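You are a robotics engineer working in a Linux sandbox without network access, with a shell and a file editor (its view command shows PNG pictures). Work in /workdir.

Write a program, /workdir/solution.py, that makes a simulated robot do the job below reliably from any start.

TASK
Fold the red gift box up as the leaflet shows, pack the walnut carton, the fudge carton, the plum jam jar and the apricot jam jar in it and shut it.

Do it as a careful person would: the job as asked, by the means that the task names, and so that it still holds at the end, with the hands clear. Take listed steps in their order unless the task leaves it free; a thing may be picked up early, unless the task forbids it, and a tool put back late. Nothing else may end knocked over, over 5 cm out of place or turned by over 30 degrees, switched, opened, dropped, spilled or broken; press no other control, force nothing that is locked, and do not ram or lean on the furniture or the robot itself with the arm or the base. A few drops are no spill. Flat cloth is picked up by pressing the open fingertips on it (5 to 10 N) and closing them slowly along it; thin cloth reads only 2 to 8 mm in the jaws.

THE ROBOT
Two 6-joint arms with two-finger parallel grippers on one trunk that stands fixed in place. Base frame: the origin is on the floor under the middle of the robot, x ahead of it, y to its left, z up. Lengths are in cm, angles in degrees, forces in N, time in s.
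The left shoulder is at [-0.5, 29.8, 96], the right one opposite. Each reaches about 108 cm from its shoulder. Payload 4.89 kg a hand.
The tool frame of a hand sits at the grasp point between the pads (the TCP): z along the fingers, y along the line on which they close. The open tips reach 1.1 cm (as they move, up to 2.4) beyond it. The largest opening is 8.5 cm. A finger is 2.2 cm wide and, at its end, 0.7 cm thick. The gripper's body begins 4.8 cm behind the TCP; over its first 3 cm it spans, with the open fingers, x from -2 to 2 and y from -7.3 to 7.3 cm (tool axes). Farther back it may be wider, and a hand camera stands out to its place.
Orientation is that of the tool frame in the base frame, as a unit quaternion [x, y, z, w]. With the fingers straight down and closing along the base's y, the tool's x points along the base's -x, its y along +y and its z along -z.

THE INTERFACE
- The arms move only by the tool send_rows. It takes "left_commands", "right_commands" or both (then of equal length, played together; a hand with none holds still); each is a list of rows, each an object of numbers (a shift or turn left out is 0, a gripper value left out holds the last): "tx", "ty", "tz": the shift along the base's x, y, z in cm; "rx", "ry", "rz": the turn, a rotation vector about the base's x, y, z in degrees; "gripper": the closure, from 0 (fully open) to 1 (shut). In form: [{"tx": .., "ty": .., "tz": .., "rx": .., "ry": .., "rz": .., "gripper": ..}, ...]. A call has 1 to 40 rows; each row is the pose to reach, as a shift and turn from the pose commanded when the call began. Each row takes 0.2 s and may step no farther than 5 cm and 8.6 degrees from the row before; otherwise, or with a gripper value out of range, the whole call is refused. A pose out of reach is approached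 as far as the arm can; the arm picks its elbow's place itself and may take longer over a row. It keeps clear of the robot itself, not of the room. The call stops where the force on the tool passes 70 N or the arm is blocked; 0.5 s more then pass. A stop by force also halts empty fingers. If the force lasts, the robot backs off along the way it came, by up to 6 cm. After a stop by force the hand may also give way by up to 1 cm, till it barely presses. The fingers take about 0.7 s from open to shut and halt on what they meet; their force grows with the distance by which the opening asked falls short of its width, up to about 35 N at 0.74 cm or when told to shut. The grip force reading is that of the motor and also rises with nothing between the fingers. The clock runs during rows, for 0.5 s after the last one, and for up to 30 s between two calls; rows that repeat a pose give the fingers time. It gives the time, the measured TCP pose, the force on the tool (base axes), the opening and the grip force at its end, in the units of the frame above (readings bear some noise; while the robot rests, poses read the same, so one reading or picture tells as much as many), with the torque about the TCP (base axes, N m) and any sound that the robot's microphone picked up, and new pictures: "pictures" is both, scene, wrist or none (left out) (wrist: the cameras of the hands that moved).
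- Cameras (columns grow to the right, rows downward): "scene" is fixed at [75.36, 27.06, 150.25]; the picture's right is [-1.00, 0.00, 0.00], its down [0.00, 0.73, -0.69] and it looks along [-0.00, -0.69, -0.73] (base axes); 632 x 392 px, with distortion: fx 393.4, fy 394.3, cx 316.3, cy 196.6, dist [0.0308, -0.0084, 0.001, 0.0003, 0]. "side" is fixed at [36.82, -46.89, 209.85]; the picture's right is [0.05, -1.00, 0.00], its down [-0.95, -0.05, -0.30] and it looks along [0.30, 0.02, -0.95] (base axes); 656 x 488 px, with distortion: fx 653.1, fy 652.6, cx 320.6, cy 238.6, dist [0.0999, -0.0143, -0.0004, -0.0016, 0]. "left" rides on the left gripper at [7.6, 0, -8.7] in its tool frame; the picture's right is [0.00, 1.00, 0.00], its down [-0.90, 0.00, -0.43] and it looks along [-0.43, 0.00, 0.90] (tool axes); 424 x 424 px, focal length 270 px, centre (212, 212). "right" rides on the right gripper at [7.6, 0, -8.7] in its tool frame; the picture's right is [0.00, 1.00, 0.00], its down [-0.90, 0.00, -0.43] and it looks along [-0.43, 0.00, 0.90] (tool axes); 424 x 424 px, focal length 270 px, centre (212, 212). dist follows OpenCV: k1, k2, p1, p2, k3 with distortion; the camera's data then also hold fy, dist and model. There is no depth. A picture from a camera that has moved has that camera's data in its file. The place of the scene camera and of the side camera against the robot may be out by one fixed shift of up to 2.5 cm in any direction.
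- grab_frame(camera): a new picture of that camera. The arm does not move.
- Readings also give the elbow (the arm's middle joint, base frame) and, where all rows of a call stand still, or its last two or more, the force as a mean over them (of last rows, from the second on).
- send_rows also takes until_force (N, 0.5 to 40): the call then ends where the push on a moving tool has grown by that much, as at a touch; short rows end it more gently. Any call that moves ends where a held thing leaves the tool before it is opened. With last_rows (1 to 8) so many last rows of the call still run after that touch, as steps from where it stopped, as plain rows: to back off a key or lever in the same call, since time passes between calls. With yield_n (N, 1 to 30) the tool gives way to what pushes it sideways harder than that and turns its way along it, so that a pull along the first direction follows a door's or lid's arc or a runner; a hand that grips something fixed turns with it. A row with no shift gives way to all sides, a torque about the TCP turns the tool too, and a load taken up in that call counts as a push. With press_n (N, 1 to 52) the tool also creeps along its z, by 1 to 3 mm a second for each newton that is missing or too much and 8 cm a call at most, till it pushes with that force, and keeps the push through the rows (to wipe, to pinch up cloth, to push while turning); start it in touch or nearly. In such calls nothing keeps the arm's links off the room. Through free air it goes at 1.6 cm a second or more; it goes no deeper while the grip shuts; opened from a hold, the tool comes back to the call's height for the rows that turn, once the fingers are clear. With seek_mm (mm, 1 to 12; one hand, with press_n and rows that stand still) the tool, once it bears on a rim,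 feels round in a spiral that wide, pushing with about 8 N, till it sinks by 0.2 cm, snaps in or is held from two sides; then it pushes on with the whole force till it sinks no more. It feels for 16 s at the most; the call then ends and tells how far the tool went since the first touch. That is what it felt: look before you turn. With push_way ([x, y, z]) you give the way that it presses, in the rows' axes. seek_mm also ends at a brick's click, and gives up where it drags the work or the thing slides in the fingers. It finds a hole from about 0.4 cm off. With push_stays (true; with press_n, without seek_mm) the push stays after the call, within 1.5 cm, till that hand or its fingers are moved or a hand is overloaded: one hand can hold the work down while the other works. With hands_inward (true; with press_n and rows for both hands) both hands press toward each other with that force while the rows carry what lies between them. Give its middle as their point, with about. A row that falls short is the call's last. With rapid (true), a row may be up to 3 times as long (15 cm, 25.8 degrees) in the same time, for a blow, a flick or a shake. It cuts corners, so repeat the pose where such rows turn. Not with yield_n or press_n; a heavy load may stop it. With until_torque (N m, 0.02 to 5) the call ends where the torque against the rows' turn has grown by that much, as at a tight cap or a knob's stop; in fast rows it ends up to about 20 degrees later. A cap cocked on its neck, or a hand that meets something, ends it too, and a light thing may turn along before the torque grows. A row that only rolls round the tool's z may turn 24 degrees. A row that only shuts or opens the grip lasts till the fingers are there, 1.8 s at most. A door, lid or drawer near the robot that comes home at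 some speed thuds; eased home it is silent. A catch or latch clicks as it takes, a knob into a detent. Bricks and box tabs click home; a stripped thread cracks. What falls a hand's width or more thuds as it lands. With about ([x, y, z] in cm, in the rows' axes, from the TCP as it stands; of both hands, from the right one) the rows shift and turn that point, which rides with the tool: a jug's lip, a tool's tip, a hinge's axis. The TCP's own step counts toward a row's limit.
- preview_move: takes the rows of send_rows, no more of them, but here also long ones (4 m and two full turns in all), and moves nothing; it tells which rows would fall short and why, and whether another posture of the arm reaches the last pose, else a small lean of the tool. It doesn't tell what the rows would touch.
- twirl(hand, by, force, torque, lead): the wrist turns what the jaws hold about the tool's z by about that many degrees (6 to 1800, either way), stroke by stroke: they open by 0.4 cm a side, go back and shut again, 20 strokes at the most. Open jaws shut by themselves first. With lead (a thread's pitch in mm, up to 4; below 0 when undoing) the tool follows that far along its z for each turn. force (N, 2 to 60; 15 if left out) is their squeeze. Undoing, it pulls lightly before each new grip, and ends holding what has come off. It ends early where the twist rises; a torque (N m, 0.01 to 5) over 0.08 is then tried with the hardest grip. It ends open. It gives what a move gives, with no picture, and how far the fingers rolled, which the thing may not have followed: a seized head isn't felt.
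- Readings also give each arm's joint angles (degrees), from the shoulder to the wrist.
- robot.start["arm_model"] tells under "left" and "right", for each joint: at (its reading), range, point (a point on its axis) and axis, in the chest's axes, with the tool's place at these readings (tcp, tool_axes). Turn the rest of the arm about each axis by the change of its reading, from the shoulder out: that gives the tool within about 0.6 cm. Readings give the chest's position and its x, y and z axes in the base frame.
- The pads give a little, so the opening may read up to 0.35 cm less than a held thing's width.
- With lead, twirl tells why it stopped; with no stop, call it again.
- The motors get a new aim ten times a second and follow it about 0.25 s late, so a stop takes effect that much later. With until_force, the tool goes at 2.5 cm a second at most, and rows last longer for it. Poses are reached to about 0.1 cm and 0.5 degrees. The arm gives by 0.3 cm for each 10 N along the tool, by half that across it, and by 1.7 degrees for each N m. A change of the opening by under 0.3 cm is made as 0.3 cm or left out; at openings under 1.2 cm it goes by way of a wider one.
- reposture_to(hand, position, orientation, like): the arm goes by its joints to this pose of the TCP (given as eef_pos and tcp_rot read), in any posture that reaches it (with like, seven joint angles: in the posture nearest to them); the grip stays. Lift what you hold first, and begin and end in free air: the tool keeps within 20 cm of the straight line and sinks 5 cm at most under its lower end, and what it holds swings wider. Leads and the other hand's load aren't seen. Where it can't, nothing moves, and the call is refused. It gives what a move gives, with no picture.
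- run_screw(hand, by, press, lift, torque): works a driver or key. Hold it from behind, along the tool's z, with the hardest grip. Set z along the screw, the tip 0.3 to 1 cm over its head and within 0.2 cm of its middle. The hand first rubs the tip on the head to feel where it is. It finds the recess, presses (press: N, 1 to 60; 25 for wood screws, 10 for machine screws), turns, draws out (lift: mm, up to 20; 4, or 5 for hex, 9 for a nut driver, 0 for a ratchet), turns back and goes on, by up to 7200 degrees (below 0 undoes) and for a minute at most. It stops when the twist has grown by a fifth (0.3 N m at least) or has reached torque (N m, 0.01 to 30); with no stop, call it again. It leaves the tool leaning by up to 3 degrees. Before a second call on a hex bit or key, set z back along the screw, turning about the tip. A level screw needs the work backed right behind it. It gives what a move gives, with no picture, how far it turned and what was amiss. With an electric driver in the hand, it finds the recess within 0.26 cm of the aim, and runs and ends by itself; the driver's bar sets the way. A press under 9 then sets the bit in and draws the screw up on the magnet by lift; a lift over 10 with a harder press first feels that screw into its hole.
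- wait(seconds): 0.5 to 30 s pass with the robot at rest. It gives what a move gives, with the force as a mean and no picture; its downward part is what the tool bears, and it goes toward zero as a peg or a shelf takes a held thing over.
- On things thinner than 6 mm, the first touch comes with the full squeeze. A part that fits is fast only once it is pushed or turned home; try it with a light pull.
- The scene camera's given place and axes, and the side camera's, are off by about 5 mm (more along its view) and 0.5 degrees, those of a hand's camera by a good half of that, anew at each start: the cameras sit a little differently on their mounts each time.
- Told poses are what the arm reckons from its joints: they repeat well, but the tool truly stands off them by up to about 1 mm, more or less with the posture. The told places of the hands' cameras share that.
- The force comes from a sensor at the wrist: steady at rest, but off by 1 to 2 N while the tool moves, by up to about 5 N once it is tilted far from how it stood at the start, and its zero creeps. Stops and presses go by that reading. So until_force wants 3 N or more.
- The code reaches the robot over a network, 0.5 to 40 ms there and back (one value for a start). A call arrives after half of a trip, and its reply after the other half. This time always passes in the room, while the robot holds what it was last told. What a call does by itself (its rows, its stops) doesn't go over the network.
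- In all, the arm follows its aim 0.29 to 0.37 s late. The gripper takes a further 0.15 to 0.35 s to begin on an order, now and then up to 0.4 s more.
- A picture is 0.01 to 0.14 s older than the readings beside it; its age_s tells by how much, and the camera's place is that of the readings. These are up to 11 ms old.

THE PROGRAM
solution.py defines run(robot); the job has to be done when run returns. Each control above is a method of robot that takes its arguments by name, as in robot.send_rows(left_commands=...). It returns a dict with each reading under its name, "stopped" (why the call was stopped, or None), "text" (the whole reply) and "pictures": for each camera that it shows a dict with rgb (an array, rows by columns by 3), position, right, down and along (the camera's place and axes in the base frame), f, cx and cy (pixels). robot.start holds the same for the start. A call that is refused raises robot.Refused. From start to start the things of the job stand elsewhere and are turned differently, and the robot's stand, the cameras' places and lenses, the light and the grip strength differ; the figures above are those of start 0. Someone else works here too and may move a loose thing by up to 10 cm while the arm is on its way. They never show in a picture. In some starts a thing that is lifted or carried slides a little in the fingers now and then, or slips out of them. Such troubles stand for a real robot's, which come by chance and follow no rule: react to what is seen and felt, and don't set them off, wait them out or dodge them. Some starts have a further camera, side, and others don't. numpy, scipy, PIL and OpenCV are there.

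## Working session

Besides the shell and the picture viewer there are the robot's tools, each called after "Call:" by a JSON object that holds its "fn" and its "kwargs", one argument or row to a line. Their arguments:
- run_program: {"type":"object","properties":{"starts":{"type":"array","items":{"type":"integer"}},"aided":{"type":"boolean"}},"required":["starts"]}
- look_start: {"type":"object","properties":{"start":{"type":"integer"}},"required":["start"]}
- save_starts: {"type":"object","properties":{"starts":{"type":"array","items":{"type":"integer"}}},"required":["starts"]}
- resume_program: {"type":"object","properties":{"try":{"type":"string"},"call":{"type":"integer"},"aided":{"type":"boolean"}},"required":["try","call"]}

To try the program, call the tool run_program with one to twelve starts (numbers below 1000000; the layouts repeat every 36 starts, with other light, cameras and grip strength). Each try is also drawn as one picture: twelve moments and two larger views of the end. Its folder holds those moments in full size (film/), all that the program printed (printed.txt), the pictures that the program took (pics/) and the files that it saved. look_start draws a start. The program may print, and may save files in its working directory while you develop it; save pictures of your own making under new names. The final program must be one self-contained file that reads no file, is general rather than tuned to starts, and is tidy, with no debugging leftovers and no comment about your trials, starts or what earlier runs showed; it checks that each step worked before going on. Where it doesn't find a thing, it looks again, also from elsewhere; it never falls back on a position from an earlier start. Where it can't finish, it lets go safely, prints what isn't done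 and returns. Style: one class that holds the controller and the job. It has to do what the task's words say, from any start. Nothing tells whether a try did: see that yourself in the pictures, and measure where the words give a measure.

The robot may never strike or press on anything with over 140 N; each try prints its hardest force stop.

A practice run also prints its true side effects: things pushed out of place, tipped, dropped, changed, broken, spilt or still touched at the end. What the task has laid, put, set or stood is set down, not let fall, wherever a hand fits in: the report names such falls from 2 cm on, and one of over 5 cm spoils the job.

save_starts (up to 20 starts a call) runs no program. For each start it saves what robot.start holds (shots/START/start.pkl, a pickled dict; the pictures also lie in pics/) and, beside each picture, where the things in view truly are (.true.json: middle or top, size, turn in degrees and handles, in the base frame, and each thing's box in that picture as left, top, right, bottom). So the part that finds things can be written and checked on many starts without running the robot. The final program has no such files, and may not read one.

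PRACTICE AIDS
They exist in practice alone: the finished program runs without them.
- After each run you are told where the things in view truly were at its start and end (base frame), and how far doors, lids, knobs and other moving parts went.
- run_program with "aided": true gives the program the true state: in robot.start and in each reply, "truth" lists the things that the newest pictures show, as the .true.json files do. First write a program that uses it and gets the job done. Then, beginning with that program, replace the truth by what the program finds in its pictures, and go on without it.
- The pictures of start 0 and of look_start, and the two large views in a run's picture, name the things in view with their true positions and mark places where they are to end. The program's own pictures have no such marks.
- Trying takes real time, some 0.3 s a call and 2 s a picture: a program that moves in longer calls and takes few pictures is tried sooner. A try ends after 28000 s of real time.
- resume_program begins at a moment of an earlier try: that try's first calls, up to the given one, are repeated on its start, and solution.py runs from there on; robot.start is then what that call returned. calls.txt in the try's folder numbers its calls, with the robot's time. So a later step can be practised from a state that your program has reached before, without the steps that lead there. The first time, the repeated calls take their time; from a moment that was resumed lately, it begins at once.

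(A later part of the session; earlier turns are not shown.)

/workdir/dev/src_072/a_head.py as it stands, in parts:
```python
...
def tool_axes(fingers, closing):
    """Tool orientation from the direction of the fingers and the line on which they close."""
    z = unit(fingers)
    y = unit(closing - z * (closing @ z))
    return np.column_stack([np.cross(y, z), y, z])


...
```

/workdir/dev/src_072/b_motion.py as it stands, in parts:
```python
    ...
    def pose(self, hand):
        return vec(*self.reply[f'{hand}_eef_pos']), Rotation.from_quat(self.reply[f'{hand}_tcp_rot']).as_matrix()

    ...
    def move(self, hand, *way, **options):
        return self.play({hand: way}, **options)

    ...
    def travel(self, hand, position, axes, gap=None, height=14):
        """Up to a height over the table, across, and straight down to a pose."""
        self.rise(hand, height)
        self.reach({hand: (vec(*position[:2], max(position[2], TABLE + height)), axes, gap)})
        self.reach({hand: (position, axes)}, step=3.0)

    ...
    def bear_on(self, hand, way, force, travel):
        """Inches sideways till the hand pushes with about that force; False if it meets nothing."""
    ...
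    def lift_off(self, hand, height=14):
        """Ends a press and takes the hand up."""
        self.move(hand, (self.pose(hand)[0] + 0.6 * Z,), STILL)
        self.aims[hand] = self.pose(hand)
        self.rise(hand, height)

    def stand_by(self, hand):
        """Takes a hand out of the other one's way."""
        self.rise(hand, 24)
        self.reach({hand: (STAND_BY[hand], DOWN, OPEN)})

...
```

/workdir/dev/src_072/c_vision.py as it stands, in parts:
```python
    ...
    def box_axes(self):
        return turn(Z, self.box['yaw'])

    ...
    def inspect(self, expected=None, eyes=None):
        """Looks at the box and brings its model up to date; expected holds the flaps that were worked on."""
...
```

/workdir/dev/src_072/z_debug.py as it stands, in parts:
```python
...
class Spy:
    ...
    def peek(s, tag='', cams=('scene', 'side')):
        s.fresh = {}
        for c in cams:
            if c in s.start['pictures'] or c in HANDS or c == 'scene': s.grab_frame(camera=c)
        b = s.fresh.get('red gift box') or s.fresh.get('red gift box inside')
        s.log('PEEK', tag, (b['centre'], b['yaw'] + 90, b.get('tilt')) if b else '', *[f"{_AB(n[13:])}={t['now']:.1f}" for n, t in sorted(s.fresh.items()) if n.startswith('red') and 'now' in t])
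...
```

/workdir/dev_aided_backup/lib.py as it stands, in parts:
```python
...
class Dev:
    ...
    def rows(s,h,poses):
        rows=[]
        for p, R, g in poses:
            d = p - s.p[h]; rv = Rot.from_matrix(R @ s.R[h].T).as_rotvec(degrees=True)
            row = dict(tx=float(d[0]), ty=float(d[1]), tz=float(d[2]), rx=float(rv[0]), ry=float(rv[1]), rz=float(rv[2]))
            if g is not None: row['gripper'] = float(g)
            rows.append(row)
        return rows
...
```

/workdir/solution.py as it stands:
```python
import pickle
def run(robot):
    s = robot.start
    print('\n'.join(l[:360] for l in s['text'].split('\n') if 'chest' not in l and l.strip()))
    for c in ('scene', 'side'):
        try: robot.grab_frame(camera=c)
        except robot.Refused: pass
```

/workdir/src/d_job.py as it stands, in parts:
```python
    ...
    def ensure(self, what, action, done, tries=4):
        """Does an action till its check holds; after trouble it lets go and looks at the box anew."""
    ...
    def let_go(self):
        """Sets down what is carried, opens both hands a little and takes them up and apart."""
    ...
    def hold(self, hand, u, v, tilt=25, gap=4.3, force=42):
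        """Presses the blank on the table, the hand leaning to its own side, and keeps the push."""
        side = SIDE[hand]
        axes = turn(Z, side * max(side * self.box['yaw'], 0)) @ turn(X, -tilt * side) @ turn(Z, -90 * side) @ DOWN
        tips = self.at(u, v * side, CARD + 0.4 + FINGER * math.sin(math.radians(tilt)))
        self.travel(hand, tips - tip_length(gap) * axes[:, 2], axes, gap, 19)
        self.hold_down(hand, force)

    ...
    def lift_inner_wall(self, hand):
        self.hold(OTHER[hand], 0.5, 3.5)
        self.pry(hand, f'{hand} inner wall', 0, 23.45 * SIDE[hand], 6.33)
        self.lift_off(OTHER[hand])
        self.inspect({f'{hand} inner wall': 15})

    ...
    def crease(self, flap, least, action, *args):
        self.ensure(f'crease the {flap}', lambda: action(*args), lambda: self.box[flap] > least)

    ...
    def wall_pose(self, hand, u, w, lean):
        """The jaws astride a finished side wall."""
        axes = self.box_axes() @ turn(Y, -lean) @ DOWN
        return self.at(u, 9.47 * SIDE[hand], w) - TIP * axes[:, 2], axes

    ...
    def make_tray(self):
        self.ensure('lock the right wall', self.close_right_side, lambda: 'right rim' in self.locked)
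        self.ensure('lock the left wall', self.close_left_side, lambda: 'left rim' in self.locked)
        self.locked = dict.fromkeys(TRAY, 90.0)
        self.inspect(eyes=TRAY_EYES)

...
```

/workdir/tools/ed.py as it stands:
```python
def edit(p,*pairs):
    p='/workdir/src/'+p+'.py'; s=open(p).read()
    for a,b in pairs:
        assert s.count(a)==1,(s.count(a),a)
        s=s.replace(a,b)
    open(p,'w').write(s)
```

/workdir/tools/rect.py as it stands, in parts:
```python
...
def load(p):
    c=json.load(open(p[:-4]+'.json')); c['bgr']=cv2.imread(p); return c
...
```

Call:
{"fn": "resume_program", "kwargs": {
  "try": "072_start222",
  "call": 74,
  "aided": true
}}

```text
start 222: the program ran to its end; ended at 130 s after 2 calls; force stops 1, the hardest at 70 N; side effects: gift is still touched; picture: runs/077_start222/film.png
truly, at the start (base frame, cm): red gift box middle [73.1, -28.2, 74.1], turned -84.0 degrees; walnut carton middle [94.4, -4.4, 75.1], turned -111.0 degrees; red gift box inside top [73.5, -28.2, 74.3], turned -84.0 degrees; fudge carton middle [87.0, -54.7, 75.1], turned -95.0 degrees; plum jam jar middle [81.7, -1.4, 76.0], turned -57.0 degrees; apricot jam jar middle [68.1, -57.8, 76.0], turned -58.0 degrees; red gift box right front ear middle [65.1, -41.4, 74.1], turned to -0.0 degrees (shut 90.0, open 0.0); red gift box front wall middle [63.8, -29.2, 74.1], turned to 0.0 degrees (shut 90.0, open 0.0); red gift box right outer wall middle [74.5, -41.3, 74.1], turned to 0.0 degrees (shut 90.0, open 0.0); red gift box right wall top middle [74.9, -44.9, 74.1], turned to 0.0 degrees (shut 90.0, open 0.0); red gift box right inner wall middle [75.2, -48.5, 74.1], turned to 0.0 degrees (shut 90.0, open 0.0);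 stoneware weight middle [70.5, 41.0, 75.4], turned 0.0 degrees; red gift box left front ear middle [62.6, -17.0, 74.1], turned to -0.0 degrees (shut 90.0, open 0.0); red gift box right back ear middle [83.7, -39.5, 74.1], turned to 0.0 degrees (shut 90.0, open 0.0); airlock body middle [81.5, 41.0, 77.7], turned 0.0 degrees; red gift box back wall middle [82.6, -27.3, 74.1], turned to -0.0 degrees (shut 90.0, open 0.0)
truly, at the end (base frame, cm): red gift box middle [72.5, -24.6, 74.1], turned -86.0 degrees; walnut carton middle [65.0, -69.1, 75.1], turned -90.0 degrees; red gift box inside top [72.9, -24.6, 74.3], turned -86.0 degrees; fudge carton middle [87.0, -54.7, 75.1], turned -95.0 degrees; plum jam jar middle [74.3, -78.0, 76.0], turned -83.0 degrees; apricot jam jar middle [65.3, -78.0, 76.0], turned -58.0 degrees; red gift box front wall middle [63.1, -25.3, 74.1], turned to 0.0 degrees (shut 90.0, open 0.0); red gift box back wall middle [81.9, -23.9, 74.1], turned to 0.0 degrees (shut 90.0, open 0.0); red gift box left outer wall middle [71.5, -11.5, 74.2], turned to 0.3 degrees (shut 90.0, open 0.0); red gift box left front ear middle [62.3, -13.1, 74.2], turned to 0.0 degrees (shut 90.0, open 0.0); red gift box left back ear middle [80.9, -11.7, 74.2], turned to 0.0 degrees (shut 90.0, open 0.0); red gift box left wall top middle [71.3, -7.9, 74.2], turned to -0.0 degrees (shut 90.0, open 0.0); red gift box left inner wall middle [71.0, -4.3, 74.2], turned to -0.0 degrees (shut 90.0, open 0.0); red gift box right front ear middle [64.1, -37.5, 74.2], turned to 0.0 degrees (shut 90.0, open 0.0); red gift box lid middle [91.2, -23.2, 74.1], turned to 0.0 degrees (shut 90.0, open 0.0); red gift box left lid wing middle [90.4, -12.1, 74.2], turned to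 0.1 degrees (shut 90.0, open 0.0)
truly, parts that move: red gift box right front ear turns from 90 (shut) to 0 (open) degrees: -0 at the start, -0 to -0 on the way, 0 at the end; red gift box front wall turns from 90 (shut) to 0 (open) degrees: 0 at the start, 0 to 0.1 on the way, 0 at the end; red gift box right outer wall turns from 90 (shut) to 0 (open) degrees: 0 at the start, 0 to 0.1 on the way, 0.1 at the end; red gift box right wall top turns from 90 (shut) to 0 (open) degrees: 0 at the start, 0 to 0 on the way, -0 at the end; red gift box right inner wall turns from 90 (shut) to 0 (open) degrees: 0 at the start, 0 to 0 on the way, -0 at the end; red gift box left front ear turns from 90 (shut) to 0 (open) degrees: -0 at the start, -0 to -0 on the way, 0 at the end; red gift box right back ear turns from 90 (shut) to 0 (open) degrees: 0 at the start, 0 to 0 on the way, 0 at the end; red gift box back wall turns from 90 (shut) to 0 (open) degrees: -0 at the start, -0 to -0 on the way, 0 at the end
time: 130.0
left_eef_pos: [74.83, -19.61, 76.97]
left_tcp_rot: [0.659, 0.703, -0.178, 0.2]
left_contact_force: [0.6, -0.5, 4.0]
left_mean force: [-0.87, 0.28, 3.36]
left_moment: [0.16, -0.04, -0.01]
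left_finger_gap: 0.0
left_grasp_force: 12.1
left_joint angles: [26.7, 65.7, 0.0, 53.1, 136.5, 63.9, -55.4]
left_elbow: [40.29, 24.0, 113.5]
right_eef_pos: [58.19, -22.05, 76.41]
right_tcp_rot: [-0.039, 0.999, -0.001, -0.003]
right_contact_force: [-0.6, 0.3, 0.3]
right_mean force: [-0.87, 0.74, 0.09]
right_moment: [-0.06, -0.08, 0.0]
right_finger_gap: 1.47
right_grasp_force: 0.1
right_joint angles: [7.1, 30.6, 0.0, 113.9, 144.0, 90.1, 2.7]
right_elbow: [27.4, -38.59, 132.59]
right joints allow a turn about the tool's z of: [170.0, -170.0]
stops so far: 1, the hardest at 70 N
```

```bash
cd /workdir; ls runs/077_start222/pics | tail -6; cat > tools/arms.py <<'E'
import pickle,glob,numpy as np
from scipy.spatial.transform import Rotation as R
M=pickle.load(open(sorted(glob.glob('/workdir/shots/*/start.pkl'))[0],'rb'))['arm_model']
def fk(h,q):
    m=M[h]; Rm=np.eye(3); t=np.zeros(3); P=[]
    for p,a,q0,q1 in zip(m['point'],m['axis'],m['at'],q):
        p=np.array(p); P.append(Rm@p+t); r=R.from_rotvec(np.array(a)*np.radians(q1-q0)).as_matrix()
        t=t+Rm@(p-r@p); Rm=Rm@r
    P.append(Rm@np.array(m['tcp'])+t)
    return np.array(P)+[0,0,96], Rm@np.array(m['tool_axes']).T
def dist(A,B):
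    s=lambda P:[(i,P[i]+(P[i+1]-P[i])*k) for i in range(2,len(P)-1) for k in np.linspace(0,1,12)]
    return min((round(float(np.linalg.norm(a-b)),1),i,j) for i,a in s(A) for j,b in s(B))
if __name__=='__main__':
    np.set_printoptions(precision=1,suppress=True)
    A,_=fk('left',[26.7,65.7,0,53.1,136.5,63.9,-55.4]); B,_=fk('right',[7.1,30.6,0,113.9,144,90.1,2.7]); print(A[3:],B[3:],dist(A,B),sep='\n')
E
python3 tools/arms.py; python3 - <<'E'
from PIL import Image
import glob
f=sorted(glob.glob('/workdir/runs/077_start222/pics/*_scene.png'))[-1]; a=Image.open(f); a.resize((a.width*2,a.height*2)).crop((300,0,1264,784)).save('/workdir/view/a.png'); print(f)
E
```

```text
096_scene.json
096_scene.png
097_side.json
097_side.png
[[ 40.3  24.  113.5]
 [ 71.    8.5  94.6]
 [ 65.3  -2.8  94.6]
 [ 74.2 -12.3  89.1]
 [ 74.9 -19.6  76.9]]
[[ 27.4 -38.6 132.6]
 [ 50.  -35.8 100.7]
 [ 48.4 -23.2 100.7]
 [ 58.2 -22.   90.6]
 [ 58.1 -22.   76.4]]
(17.0, 6, 6)
/workdir/runs/077_start222/pics/096_scene.png
```

View /workdir/view/a.png

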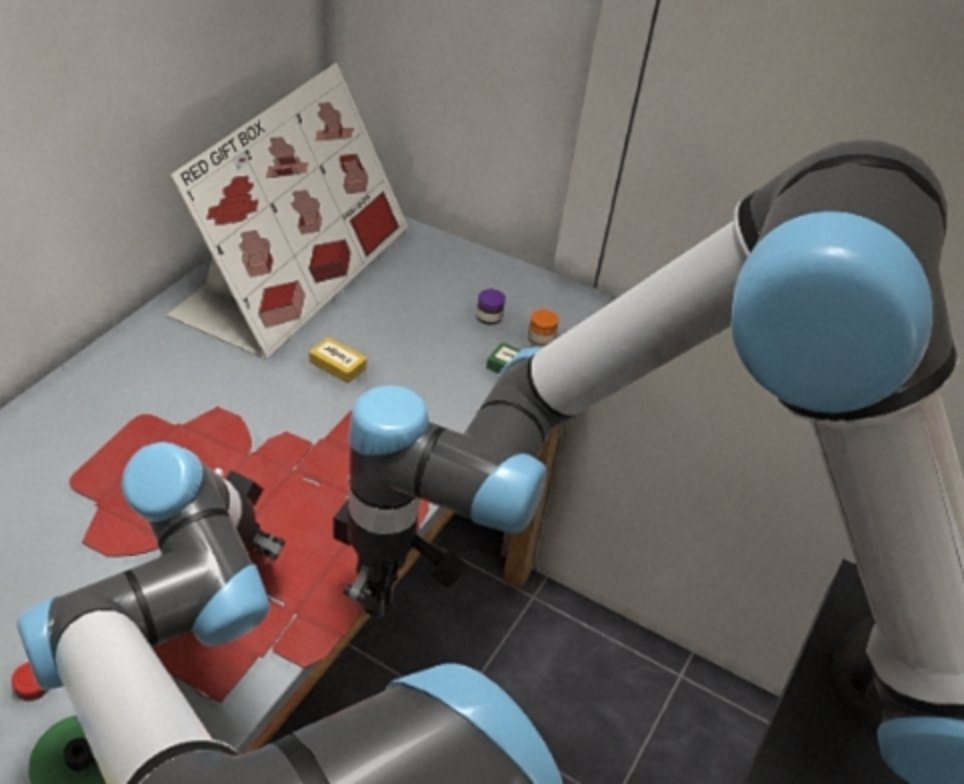

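```bash
cd /workdir; grep -n "> lift_front_wall" runs/073_start222/log.txt; cat > dev/x1.py <<'E'
import collections
res = collections.Counter()
for k in range(48):
    force = (42, 42, 30)[k % 3]; gap = (SHUT, 4.3, 4.3)[k % 3]
    stage = 'hold'
    try:
        g.hold(LEFT, 3, 3.5, tilt=30, gap=gap, force=force)
        outward = g.box_axes() @ vec(-1, 0, 0); edge = g.at(-12.7, 3.5, TIP)
        g.travel(RIGHT, edge + (FINGER + 0.5) * outward, tool_axes(-Z, np.cross(outward, Z)), SHUT, 3 if k else 14)
        stage = 'bear'
        g.bear_on(RIGHT, -outward, 14, 1.6)
        p = g.aims[RIGHT][0]
        stage = 'stay'
        g.move(RIGHT, *[(p + 0.05 * (i % 2) * Z,) for i in range(25)])
        res[force, gap, 'ok'] += 1
    except RuntimeError as e:
        res[force, gap, stage] += 1
    g.move(RIGHT, (g.pose(RIGHT)[0] + outward,)); g.lift_off(LEFT, 6)
    if k % 6 == 5:
        g.lift_off(RIGHT, 14); g.inspect(); print(k, vec(*[g.box[x] for x in PLACE]), end='; ')
        g.travel(RIGHT, g.at(-14.5, 3.5, 14), DOWN, SHUT)
print(dict(res))
E
C=$(grep "> lift_front_wall" runs/073_start222/log.txt | head -1 | sed 's/#\([0-9]*\).*/\1/'); echo $C; python3 tools/build.py resume 073_start222 $C "$(cat dev/x1.py)"
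```

```text
87:#78 127s > lift_front_wall
78
unused: set()
```

Call:
{"fn": "resume_program", "kwargs": {
  "try": "073_start222",
  "call": 78,
  "aided": true
}}

```text
start 222: the program ran to its end; ended at 1681 s after 1047 calls; force stops 0; side effects: none; picture: runs/078_start222/film.png
truly, at the start (base frame, cm): red gift box middle [73.1, -28.2, 74.1], turned -84.0 degrees; walnut carton middle [94.4, -4.4, 75.1], turned -111.0 degrees; red gift box inside top [73.5, -28.2, 74.3], turned -84.0 degrees; fudge carton middle [87.0, -54.7, 75.1], turned -95.0 degrees; plum jam jar middle [81.7, -1.4, 76.0], turned -57.0 degrees; apricot jam jar middle [68.1, -57.8, 76.0], turned -58.0 degrees; red gift box right front ear middle [65.1, -41.4, 74.1], turned to -0.0 degrees (shut 90.0, open 0.0); red gift box front wall middle [63.8, -29.2, 74.1], turned to 0.0 degrees (shut 90.0, open 0.0); red gift box right outer wall middle [74.5, -41.3, 74.1], turned to 0.0 degrees (shut 90.0, open 0.0); red gift box right wall top middle [74.9, -44.9, 74.1], turned to 0.0 degrees (shut 90.0, open 0.0); red gift box right inner wall middle [75.2, -48.5, 74.1], turned to 0.0 degrees (shut 90.0, open 0.0); stoneware weight middle [70.5, 41.0, 75.4], turned 0.0 degrees; red gift box left front ear middle [62.6, -17.0, 74.1], turned to -0.0 degrees (shut 90.0, open 0.0); red gift box right back ear middle [83.7, -39.5, 74.1], turned to 0.0 degrees (shut 90.0, open 0.0); airlock body middle [81.5, 41.0, 77.7], turned 0.0 degrees; red gift box back wall middle [82.6, -27.3, 74.1], turned to -0.0 degrees (shut 90.0, open 0.0)
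truly, at the end (base frame, cm): red gift box middle [76.4, -19.3, 74.1], turned -91.0 degrees; walnut carton middle [64.9, -69.0, 75.1], turned -90.0 degrees; red gift box inside top [76.8, -19.3, 74.3], turned -91.0 degrees; fudge carton middle [87.0, -54.7, 75.1], turned -95.0 degrees; plum jam jar middle [74.3, -78.0, 76.0], turned -83.0 degrees; apricot jam jar middle [65.3, -78.0, 76.0], turned -58.0 degrees; red gift box front wall middle [67.0, -19.1, 74.2], turned to 0.1 degrees (shut 90.0, open 0.0); red gift box left front ear middle [67.3, -6.9, 74.2], turned to 0.0 degrees (shut 90.0, open 0.0); red gift box right front ear middle [66.8, -31.4, 74.2], turned to 0.1 degrees (shut 90.0, open 0.0); red gift box left outer wall middle [76.6, -6.2, 74.2], turned to 0.1 degrees (shut 90.0, open 0.0); red gift box left wall top middle [76.7, -2.5, 74.2], turned to -0.2 degrees (shut 90.0, open 0.0); red gift box right outer wall middle [76.1, -32.5, 74.2], turned to 0.0 degrees (shut 90.0, open 0.0); red gift box left inner wall middle [76.8, 1.0, 74.2], turned to -0.1 degrees (shut 90.0, open 0.0); red gift box back wall middle [85.8, -19.5, 74.1], turned to -0.0 degrees (shut 90.0, open 0.0); red gift box right wall top middle [76.0, -36.1, 74.2], turned to -0.0 degrees (shut 90.0, open 0.0); red gift box left back ear middle [85.9, -7.3, 74.2], turned to 0.1 degrees (shut 90.0, open 0.0)
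truly, parts that move: red gift box right front ear turns from 90 (shut) to 0 (open) degrees: -0 at the start, -0 to 0.1 on the way, 0.1 at the end; red gift box front wall turns from 90 (shut) to 0 (open) degrees: 0 at the start, 0 to 0.4 on the way, 0.1 at the end; red gift box right outer wall turns from 90 (shut) to 0 (open) degrees: 0 at the start, 0 to 0.2 on the way, 0 at the end; red gift box right wall top turns from 90 (shut) to 0 (open) degrees: 0 at the start, 0 to 0 on the way, -0 at the end; red gift box right inner wall turns from 90 (shut) to 0 (open) degrees: 0 at the start, 0 to 0 on the way, 0 at the end; red gift box left front ear turns from 90 (shut) to 0 (open) degrees: -0 at the start, -0 to -0 on the way, 0 at the end; red gift box right back ear turns from 90 (shut) to 0 (open) degrees: 0 at the start, 0 to 0.2 on the way, 0.2 at the end; red gift box back wall turns from 90 (shut) to 0 (open) degrees: -0 at the start, -0 to 0.1 on the way, -0 at the end
5 [ 72.54 -23.4    2.91]; 11 [ 73.   -22.84   2.58]; 17 [ 73.25 -22.2    2.2 ]; 23 [ 73.95 -21.71   1.48]; 29 [ 74.26 -21.1    1.08]; 35 [ 74.7  -20.42   0.58]; 41 [ 75.62 -19.94  -0.24]; 47 [ 76.21 -19.32  -1.26]; {(42, 0.0, 'ok'): 16, (42, 4.3, 'ok'): 16, (30, 4.3, 'ok'): 16}
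```

```bash
cd /workdir
PYTHONPATH=tools python3 - <<'E'
from ed import edit
edit('d_job',("""        self.heard = ''
        for _ in range(3):
            self.move(hand, self.wall_pose(hand, 2, 2.7, 35))""","""        for _ in range(3):
            self.move(hand, self.wall_pose(hand, 2, 2.7, 35))"""),
("""        self.ensure('lock the right wall', self.close_right_side, lambda: 'right rim' in self.locked)
        self.ensure('lock the left wall', self.close_left_side, lambda: 'left rim' in self.locked)
""","""        for hand, close_side in ((RIGHT, self.close_right_side), (LEFT, self.close_left_side)):
            self.heard = ''
            self.ensure(f'lock the {hand} wall', close_side, lambda: f'{hand} rim' in self.locked)
"""))
E
python3 - <<'E'
import pickle
st=pickle.load(open('/workdir/runs/073_start226/states.pkl','rb'))
s=st[318]; d=pickle.loads(s); print({k:round(v,1) for k,v in d['box'].items()})
pickle.dump({316:s},open('/workdir/runs/072_start226/states.pkl','wb'))
E
cat > dev/x2.py <<'E'
g.pressing = {}
g.let_go()
g.inspect({name: g.box[name] for name in FLAPS if name not in g.locked})
g.stand_by(LEFT)
r.peek('after let go')
g.make_tray()
r.peek('tray')
E
python3 tools/build.py resume 072_start226 316 "$(cat dev/x2.py | sed 's/{name: g.box\[name\] for name in FLAPS if name not in g.locked}/dict((n, v) for n, v in g.box.items() if n in FLAPS)/')"
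```

```text
{'front wall': np.float64(88.4), 'back wall': np.float64(87.0), 'lid': np.float64(-6.8), 'tuck': np.float64(-0.5), 'left front ear': np.float64(83.7), 'left back ear': np.float64(84.2), 'left outer wall': np.float64(54.2), 'left rim': np.float64(-0.1), 'left inner wall': np.float64(14.6), 'left wing': np.float64(-0.9), 'right front ear': np.float64(83.6), 'right back ear': np.float64(84.2), 'right outer wall': 60, 'right rim': 45, 'right inner wall': 50, 'right wing': np.float64(0.8), 'x': np.float64(67.8), 'y': np.float64(-22.8), 'yaw': np.float64(-1.1)}
unused: set()
```

Call:
{"fn": "resume_program", "kwargs": {
  "try": "072_start226",
  "call": 316,
  "aided": true
}}

```text
start 226: the program ran to its end; ended at 980 s after 235 calls; force stops 1, the hardest at 70 N; side effects: none; picture: runs/079_start226/film.png
truly, at the start (base frame, cm): red gift box middle [73.5, -31.0, 74.1], turned -88.0 degrees; walnut carton middle [84.5, -5.6, 75.1], turned -110.0 degrees; red gift box inside top [73.9, -31.0, 74.3], turned -88.0 degrees; fudge carton middle [91.9, -50.9, 75.1], turned -64.0 degrees; plum jam jar middle [72.4, 0.7, 76.0], turned -109.0 degrees; apricot jam jar middle [88.5, -60.4, 76.0], turned -90.0 degrees; red gift box right front ear middle [64.6, -43.5, 74.1], turned to -0.0 degrees (shut 90.0, open 0.0); red gift box right wall top middle [74.0, -47.8, 74.1], turned to 0.0 degrees (shut 90.0, open 0.0); red gift box right inner wall middle [74.1, -51.4, 74.1], turned to 0.0 degrees (shut 90.0, open 0.0); red gift box right outer wall middle [73.9, -44.2, 74.1], turned to 0.0 degrees (shut 90.0, open 0.0); red gift box front wall middle [64.1, -31.3, 74.1], turned to 0.0 degrees (shut 90.0, open 0.0); jar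 lid middle [72.5, 12.0, 75.3], turned 0.0 degrees; red gift box right back ear middle [83.2, -43.0, 74.1], turned to 0.0 degrees (shut 90.0, open 0.0); red gift box left inner wall middle [73.0, -10.7, 74.1], turned to 0.0 degrees (shut 90.0, open 0.0); red gift box left front ear middle [63.9, -19.0, 74.1], turned to -0.0 degrees (shut 90.0, open 0.0); red gift box left wall top middle [73.1, -14.2, 74.1], turned to 0.0 degrees (shut 90.0, open 0.0)
truly, at the end (base frame, cm): red gift box middle [68.3, -23.8, 74.1], turned -90.0 degrees; walnut carton middle [74.1, -78.0, 75.1], turned -90.0 degrees; red gift box inside top [68.7, -23.8, 74.3], turned -90.0 degrees; fudge carton middle [91.9, -50.9, 75.1], turned -64.0 degrees; plum jam jar middle [65.2, -78.0, 76.0], turned -139.0 degrees; apricot jam jar middle [88.5, -60.4, 76.0], turned -90.0 degrees; red gift box tuck flap middle [75.0, -23.8, 95.7], turned to 0.3 degrees (shut 90.0, open 0.0); red gift box right lid wing middle [74.8, -34.9, 86.8], turned to -0.2 degrees (shut 90.0, open 0.0); red gift box left lid wing middle [74.8, -12.6, 86.8], turned to -1.3 degrees (shut 90.0, open 0.0); red gift box right wall top middle [68.3, -33.3, 80.7], turned to 91.4 degrees (shut 90.0, open 0.0); red gift box left wall top middle [68.3, -14.3, 80.7], turned to 92.2 degrees (shut 90.0, open 0.0); red gift box lid middle [74.8, -23.8, 86.7], turned to -0.9 degrees (shut 90.0, open 0.0); red gift box left front ear middle [64.8, -14.3, 77.4], turned to 89.5 degrees (shut 90.0, open 0.0); red gift box right outer wall middle [68.3, -33.7, 77.5], turned to 89.6 degrees (shut 90.0, open 0.0); red gift box left outer wall middle [68.3, -13.9, 77.5], turned to 89.6 degrees (shut 90.0, open 0.0); red gift box right inner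 wall middle [68.3, -32.9, 77.5], turned to 88.0 degrees (shut 90.0, open 0.0)
truly, parts that move: red gift box right front ear turns from 90 (shut) to 0 (open) degrees: -0 at the start, -0 to 89.8 on the way, 89.5 at the end; red gift box right wall top turns from 90 (shut) to 0 (open) degrees: 0 at the start, 0 to 92.6 on the way, 91.4 at the end; red gift box right inner wall turns from 90 (shut) to 0 (open) degrees: 0 at the start, 0 to 108.3 on the way, 88 at the end; red gift box right outer wall turns from 90 (shut) to 0 (open) degrees: 0 at the start, 0 to 90.3 on the way, 89.6 at the end; red gift box front wall turns from 90 (shut) to 0 (open) degrees: 0 at the start, 0 to 90.9 on the way, 89.4 at the end; red gift box right back ear turns from 90 (shut) to 0 (open) degrees: 0 at the start, 0 to 89.9 on the way, 89.5 at the end; red gift box left inner wall turns from 90 (shut) to 0 (open) degrees: 0 at the start, 0 to 107.1 on the way, 87.2 at the end; red gift box left front ear turns from 90 (shut) to 0 (open) degrees: -0 at the start, -0 to 89.9 on the way, 89.5 at the end
#399 !! crease_blank could not crease the left inner wall: the check failed
#481 !! crease_blank could not crease the left inner wall: the check failed
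```

```bash
cd /workdir; grep -E " > |SEE|PEEK|!!|heard" runs/079_start226/log.txt | cut -c1-210 | awk 'NR<=14 || NR>=36'
```

```text
#316 0s > let_go
#327 596s SEE 0.93 [ 68.27 -23.05  -0.04] ([68.5, -23.2], 0.0) fw=85 bw=84 lfe=83 lbe=84 low=48 lr=8/1 liw=9/15 rfe=85/90 rbe=84 row=89/90 rr=44/72 riw=50/107
#329 600s PEEK after let go ([68.5, -23.2, 74.1], 0.0, 0) bw=83.2 fw=83.2 lid=-0.9 rbe=89.6 rfe=89.6 riw=107.0 rw=-0.2 row=90.0 rr=72.1 t=-0.0
#329 600s > make_tray
#329 600s > close_right_side
#329 600s > crease_blank
#329 600s > lift_inner_wall left
#348 630s SEE 0.93 [ 68.31 -23.08   0.  ] ([68.5, -23.2], 0.0) fw=85/83 bw=83/83 lfe=84/81 lbe=84 low=49 lr=7/1 liw=9/15 rfe=85/90 rbe=84/90 row=89/90 rr=46/72 riw=50/107
#348 630s > lift_inner_wall left
#365 658s SEE 0.94 [ 68.28 -23.18   0.12] ([68.5, -23.3], 0.0) fw=85/83 bw=83/83 lfe=84 lbe=85 low=48 lr=7/1 liw=9/15 rfe=85/90 rbe=84/90 row=89/90 rr=43/72 riw=50/107
#365 658s > lift_inner_wall left
#382 686s SEE 0.93 [ 68.3  -23.29   0.22] ([68.5, -23.4], 0.0) fw=85/83 bw=83/83 lfe=85 lbe=85 low=48 lr=7/1 liw=9/15 rfe=85/90 rbe=84/90 row=89/90 rr=45/72 riw=50/107
#382 686s > lift_inner_wall left
#399 714s SEE 0.94 [ 68.31 -23.32   0.27] ([68.5, -23.5], 0.0) fw=85/83 bw=83/83 lfe=85 lbe=85 low=48 lr=7/1 liw=9/15 rfe=85/90 rbe=84/90 row=89/90 rr=43/72 riw=50/107
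#510 904s   .  r[36] [ 69.11 -31.9   78.61] F[-0.5 -3.4  2.9] g3.68 (lF[-2. -0. 20.])  TEXT heard: click, click
#511 906s > lock_side right
#522 927s > close_left_side
#522 927s > roll_side left
#527 933s SEE 0.82 [ 68.23 -23.81   0.95] ([68.4, -23.8], 0.0) fw=90/90 bw=88/88 lfe=84 lbe=85 low=44 lr=6 liw=10
#531 946s > lock_side left
#535 954s   . {'press_n': 15} l[7] [ 68.47 -14.25  77.55] F[-1.4  2.6 13.5] g0.96  TEXT heard: click, click
#550 979s SEE 0.93 [ 68.12 -23.66   0.39] ([68.3, -23.8], 0.0)
#551 979s PEEK tray ([68.3, -23.8, 74.1], 0.0, 0) lfe=89.5 lw=-1.3 low=89.6 lr=92.2 lid=-0.9 riw=88.0 rw=-0.2 row=89.6 rr=91.4 t=0.3
```

```bash
cd /workdir; PYTHONPATH=tools python3 - <<'E'
from ed import edit
edit('d_job',("""            self.crease(f'{hand} inner wall', 9, self.lift_inner_wall, hand)
""","""            self.ensure(f'lift the {hand} inner wall', lambda: self.lift_inner_wall(hand),
                        lambda: sum(self.box[f'{hand} {part}'] for part in ('outer wall', 'rim', 'inner wall')) > 10)
"""))
edit('z_debug',("""            o = getattr(s._r, n)(**k); s.n += 1;""","""            hit = False
            if n == 'send_rows' and s.plan.get(s.step) is not None:
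                s.plan[s.step] -= 1
                if s.plan[s.step] <= 0:
                    s.plan.pop(s.step); hit = True; rows = [v for a, v in k.items() if 'commands' in a]
                    cut = int(s.rng.integers(1, len(rows[0]) + 1)); s.log('INJECT', s.step, cut, 'of', len(rows[0])); print('inject', s.step, f'#{s.n + 1}', cut, len(rows[0]))
                    k = {a: (v[:cut] if 'commands' in a else v) for a, v in k.items()}
            o = getattr(s._r, n)(**k)
            if hit: o = {**o, 'stopped': 'injected stop'}
            s.n += 1;"""),
("s.fresh = {}; s.f = open('log.txt', 'w')","s.fresh = {}; s.f = open('log.txt', 'w'); s.plan = {}; s.step = None; s.rng = np.random.default_rng()"),
("""            r.log('>', name, *[x for x in a if isinstance(x, (str, int, float))])
""","""            r.log('>', name, *[x for x in a if isinstance(x, (str, int, float))])
            if name != 'pick': r.step = name + (' ' + a[0] if a and a[0] in HANDS else '')
"""),
("""        if name == 'inspect': r.fresh = {}
""","""        if name == 'inspect': r.fresh = {}; r.step = r.step if str(r.step).startswith('roll') else None
"""),
("""    else:
        g.run()""","""    else:
        if 'FAULTS' in globals():
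            for group in FAULTS:
                step = list(group)[int(r.rng.integers(len(group)))]; r.plan[step] = int(r.rng.integers(group[step][0], group[step][1] + 1))
        g.run()"""))
E
python3 - <<'E'
import re
L=open('/workdir/runs/073_start226/log.txt').read().split('\n'); cur=None; out=[]
for l in L:
    if ' > ' in l: cur=[l.split('> ')[1],0]; out.append(cur)
    elif ' SEE ' in l and cur and not cur[0].startswith('roll'): cur=None
    elif '   . ' in l and cur and 'seconds' not in l: cur[1]+=1
print([tuple(o) for o in out if o[1]])
E
grep -n -A24 "> shut_lid" runs/073_start226/log.txt | cut -c1-130;  grep -n -A16 "> start_wings" runs/073_start226/log.txt | cut -c1-100
```

```text
[('survey', 9), ('pick plum jam jar 14', 10), ('pick walnut carton 14', 11), ('slide_blank', 9), ('lift_front_wall', 26), ('square_up', 15), ('lift_inner_wall left', 22), ('fold_back_ear left', 25), ('fold_front_ear left', 15), ('lift_inner_wall right', 21), ('fold_back_ear right', 23), ('fold_front_ear right', 15), ('crease_back_wall', 14), ('crease_outer_wall right', 20), ('crease_outer_wall left', 19), ('stand_walls_up', 13), ('roll_side right', 8), ('lock_side right', 9), ('roll_side left', 6), ('lock_side left', 18), ('put_in walnut carton', 1), ('move_tray', 10), ('lift_in walnut carton 0.4 2.3', 2), ('pick walnut carton 14', 14), ('slide_carton walnut carton', 7), ('put_in fudge carton', 2), ('lift_in fudge carton 0.4 -2.3', 2), ('pick fudge carton 14', 12), ('slide_carton fudge carton', 7), ('put_in plum jam jar', 2), ('lift_in plum jam jar 3.0 0', 2), ('pick plum jam jar 14', 15), ('put_in apricot jam jar', 2), ('lift_in apricot jam jar -2.2 0', 2), ('pick apricot jam jar 14', 15), ('shut', 1), ('crease_tuck', 8), ('start_wings', 15), ('shut_lid', 20)]
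538:#498 896s > shut_lid
539-#499 899s   .  l[11] [72.05 -8.29 96.  ] F[-0.4  0.2  0.7] g7.05 
540-#500 901s   .  l[4] [71.99 -8.3  87.57] F[ 0.5 -0.4  1. ] g7.05 
541-#501 902s   .  l[4] [ 72.01 -10.94  82.66] F[-0.5  0.1  0.8] g7.05 
542-#502 905s   . {'press_n': 40, 'push_stays': True} l[7] [ 72.08 -11.02  81.74] F[-5.2  0.7 38.3] g7.76 
543-#503 909s   .  r[12] [ 71.37 -21.93 101.06] F[-1.3  0.2  0.3] g8.52 (lF[-6.  1. 39.]) 
544-#504 911s   .  r[5] [ 71.38 -21.88  90.67] F[-0.5  0.3  0.7] g8.52 (lF[-6.  2. 39.]) 
545-#505 916s   . {'until_force': 20} r[26] [ 67.26 -21.86  87.49] F[ 1.4 -0.3  2.7] g8.52 (lF[-6.  2. 39.]) 
546-#506 921s   . {'until_force': 20} r[18] [ 68.71 -21.87  88.36] F[-0.9  0.   0. ] g5.68 (lF[-6.  2. 39.]) 
547-#507 925s   . {'until_force': 20} r[17] [ 68.47 -21.87  87.16] F[-1.   1.5  3.9] g3.83 (lF[-5.  1. 38.]) 
548-#508 926s   . {'until_force': 20} r[4] [ 67.38 -21.84  84.97] F[1.6 3.9 4.8] g3.96 (lF[-5.  1. 38.]) 
549-#509 931s   . {'until_force': 20} r[14] [ 65.78 -21.85  81.19] F[0.5 0.1 3.6] g7.05 (lF[-5.  1. 38.]) 
550-#510 939s   . {'press_n': 12} r[35] [ 65.8  -21.84  80.52] F[-0.9 -0.4 11.7] g7.16 (lF[-4.  1. 38.]) 
551-#511 940s   .  r[2] [ 65.7  -21.87  80.93] F[0.4 1.8 0.4] g6.99 (lF[-4.  1. 38.]) 
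552-#512 941s   .  r[3] [ 65.68 -21.83  92.08] F[0.6 1.2 0.7] g6.99 (lF[-4.  1. 38.]) 
553-#513 942s   .  l[2] [ 72.15 -10.84  81.95] F[-1.3 -1.6 13.4] g7.2 
554-#514 943s   .  l[3] [ 72.05 -10.77  89.64] F[-0.3 -0.3  0.4] g6.96 STOP stopped in row 3 (left hand): the held thing left the 
555-#514 943s LEFT-TOOL
556-#515 944s   .  l[1] [ 72.1 -10.8  92. ] F[-0.3  0.2  0.2] g6.96 
557-#516 945s   .  l[1] [ 72.11 -10.82  95.97] F[-0.3 -0.7  0.4] g6.96 
558-#517 947s   .  r[1] [ 65.69 -21.84  96.02] F[0.5 1.1 0.9] g6.99 
559-#518 950s   .  l[12] [ 72.65  -2.46 100.3 ] F[-0.6 -0.7  0.2] g8.52 r[12] [ 62.72 -27.8  102.13] F[0.5 1.4 0.8] g8.48 
560-#520 950s SEE 0.84 [ 73.04 -21.89  -0.08]  lid=95 t=84 lw=83 rw=96
561-#521 953s   .  l[10] [ 54.95  25.04 104.07] F[ 0.  -0.4  0.6] g8.52 
562-#522 955s   .  r[8] [ 57.98 -54.89 104.02] F[0.3 1.  0.5] g8.48 
520:#480 855s > start_wings
521-#481 856s   .  l[1] [ 72.92  -2.43 102.02] F[-0.1 -0.3  0.1] g8.52 
522-#482 859s   .  l[11] [ 79.79  -5.62 102.01] F[-0.5 -0.1  0.5] g4.24 
523-#483 860s   .  l[4] [79.84 -5.64 94.25] F[-0.5 -0.2  1.1] g4.24 
524-#484 863s   .  r[12] [ 79.93 -38.05 102.  ] F[-1.3  0.  -0.1] g4.32 
525-#485 865s   .  r[4] [ 79.95 -38.08  94.18] F[-1.2  0.  -0.1] g4.32 
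526-#486 866s   .  l[3] [79.59 -8.36 90.03] F[-0.2  0.2  1.2] g4.24 r[3] [ 79.71 -35.35  90.02] F[-0
527-#487 868s   .  l[1] [79.61 -8.35 89.98] F[0.3 0.5 1.3] g0.29 r[1] [ 79.73 -35.35  90.02] F[-1.  
528-#488 873s   .  l[25] [ 74.85 -13.64  90.2 ] F[-0.2  2.3  0.7] g0.29 r[25] [ 74.91 -30.12  90.19]
529-#489 878s   . {'until_force': 15} l[13] [ 68.97 -13.68  83.08] F[-0.8  4.2  0.6] g0.33 r[13] [ 6
530-#490 886s   . {'seconds': 7} 
531-#491 888s   .  l[3] [ 64.99 -14.    83.58] F[-0.4  1.8  0.1] g2.6 r[3] [ 65.06 -29.91  83.56] F[
532-#492 890s   .  l[6] [64.94 -1.98 95.54] F[-0.6  1.4  0.2] g2.6 
533-#493 891s   .  r[6] [ 65.11 -41.88  95.45] F[4.  2.9 1.7] g2.6 
534-#494 892s   .  l[1] [64.94 -1.97 96.05] F[-0.4  1.3  0.1] g2.6 
535-#495 893s   .  r[1] [ 65.14 -41.9   96.02] F[4.5 3.  1.2] g2.6 
536-#496 896s   .  l[12] [ 72.77  -2.48 100.31] F[-0.3 -0.3  0.7] g8.52 r[12] [ 62.74 -27.92 102.09]
```

```bash
cd /workdir; cat > dev/faults1.py <<'E'

FAULTS = [
 {'fold_back_ear left': (11, 17), 'fold_front_ear right': (6, 9), 'crease_back_wall': (5, 8), 'crease_outer_wall left': (6, 12), 'crease_outer_wall right': (6, 12), 'square_up': (5, 9)},
 {'stand_walls_up': (5, 12), 'roll_side right': (4, 7), 'lock_side right': (1, 5)},
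 {'roll_side left': (4, 6), 'lock_side left': (1, 5)},
 {'crease_tuck': (3, 6), 'start_wings': (7, 10)},
 {'shut_lid': (7, 12)},
]
E
python3 tools/build.py; cat dev/faults1.py >> solution.py
```

```text
unused: set()
```

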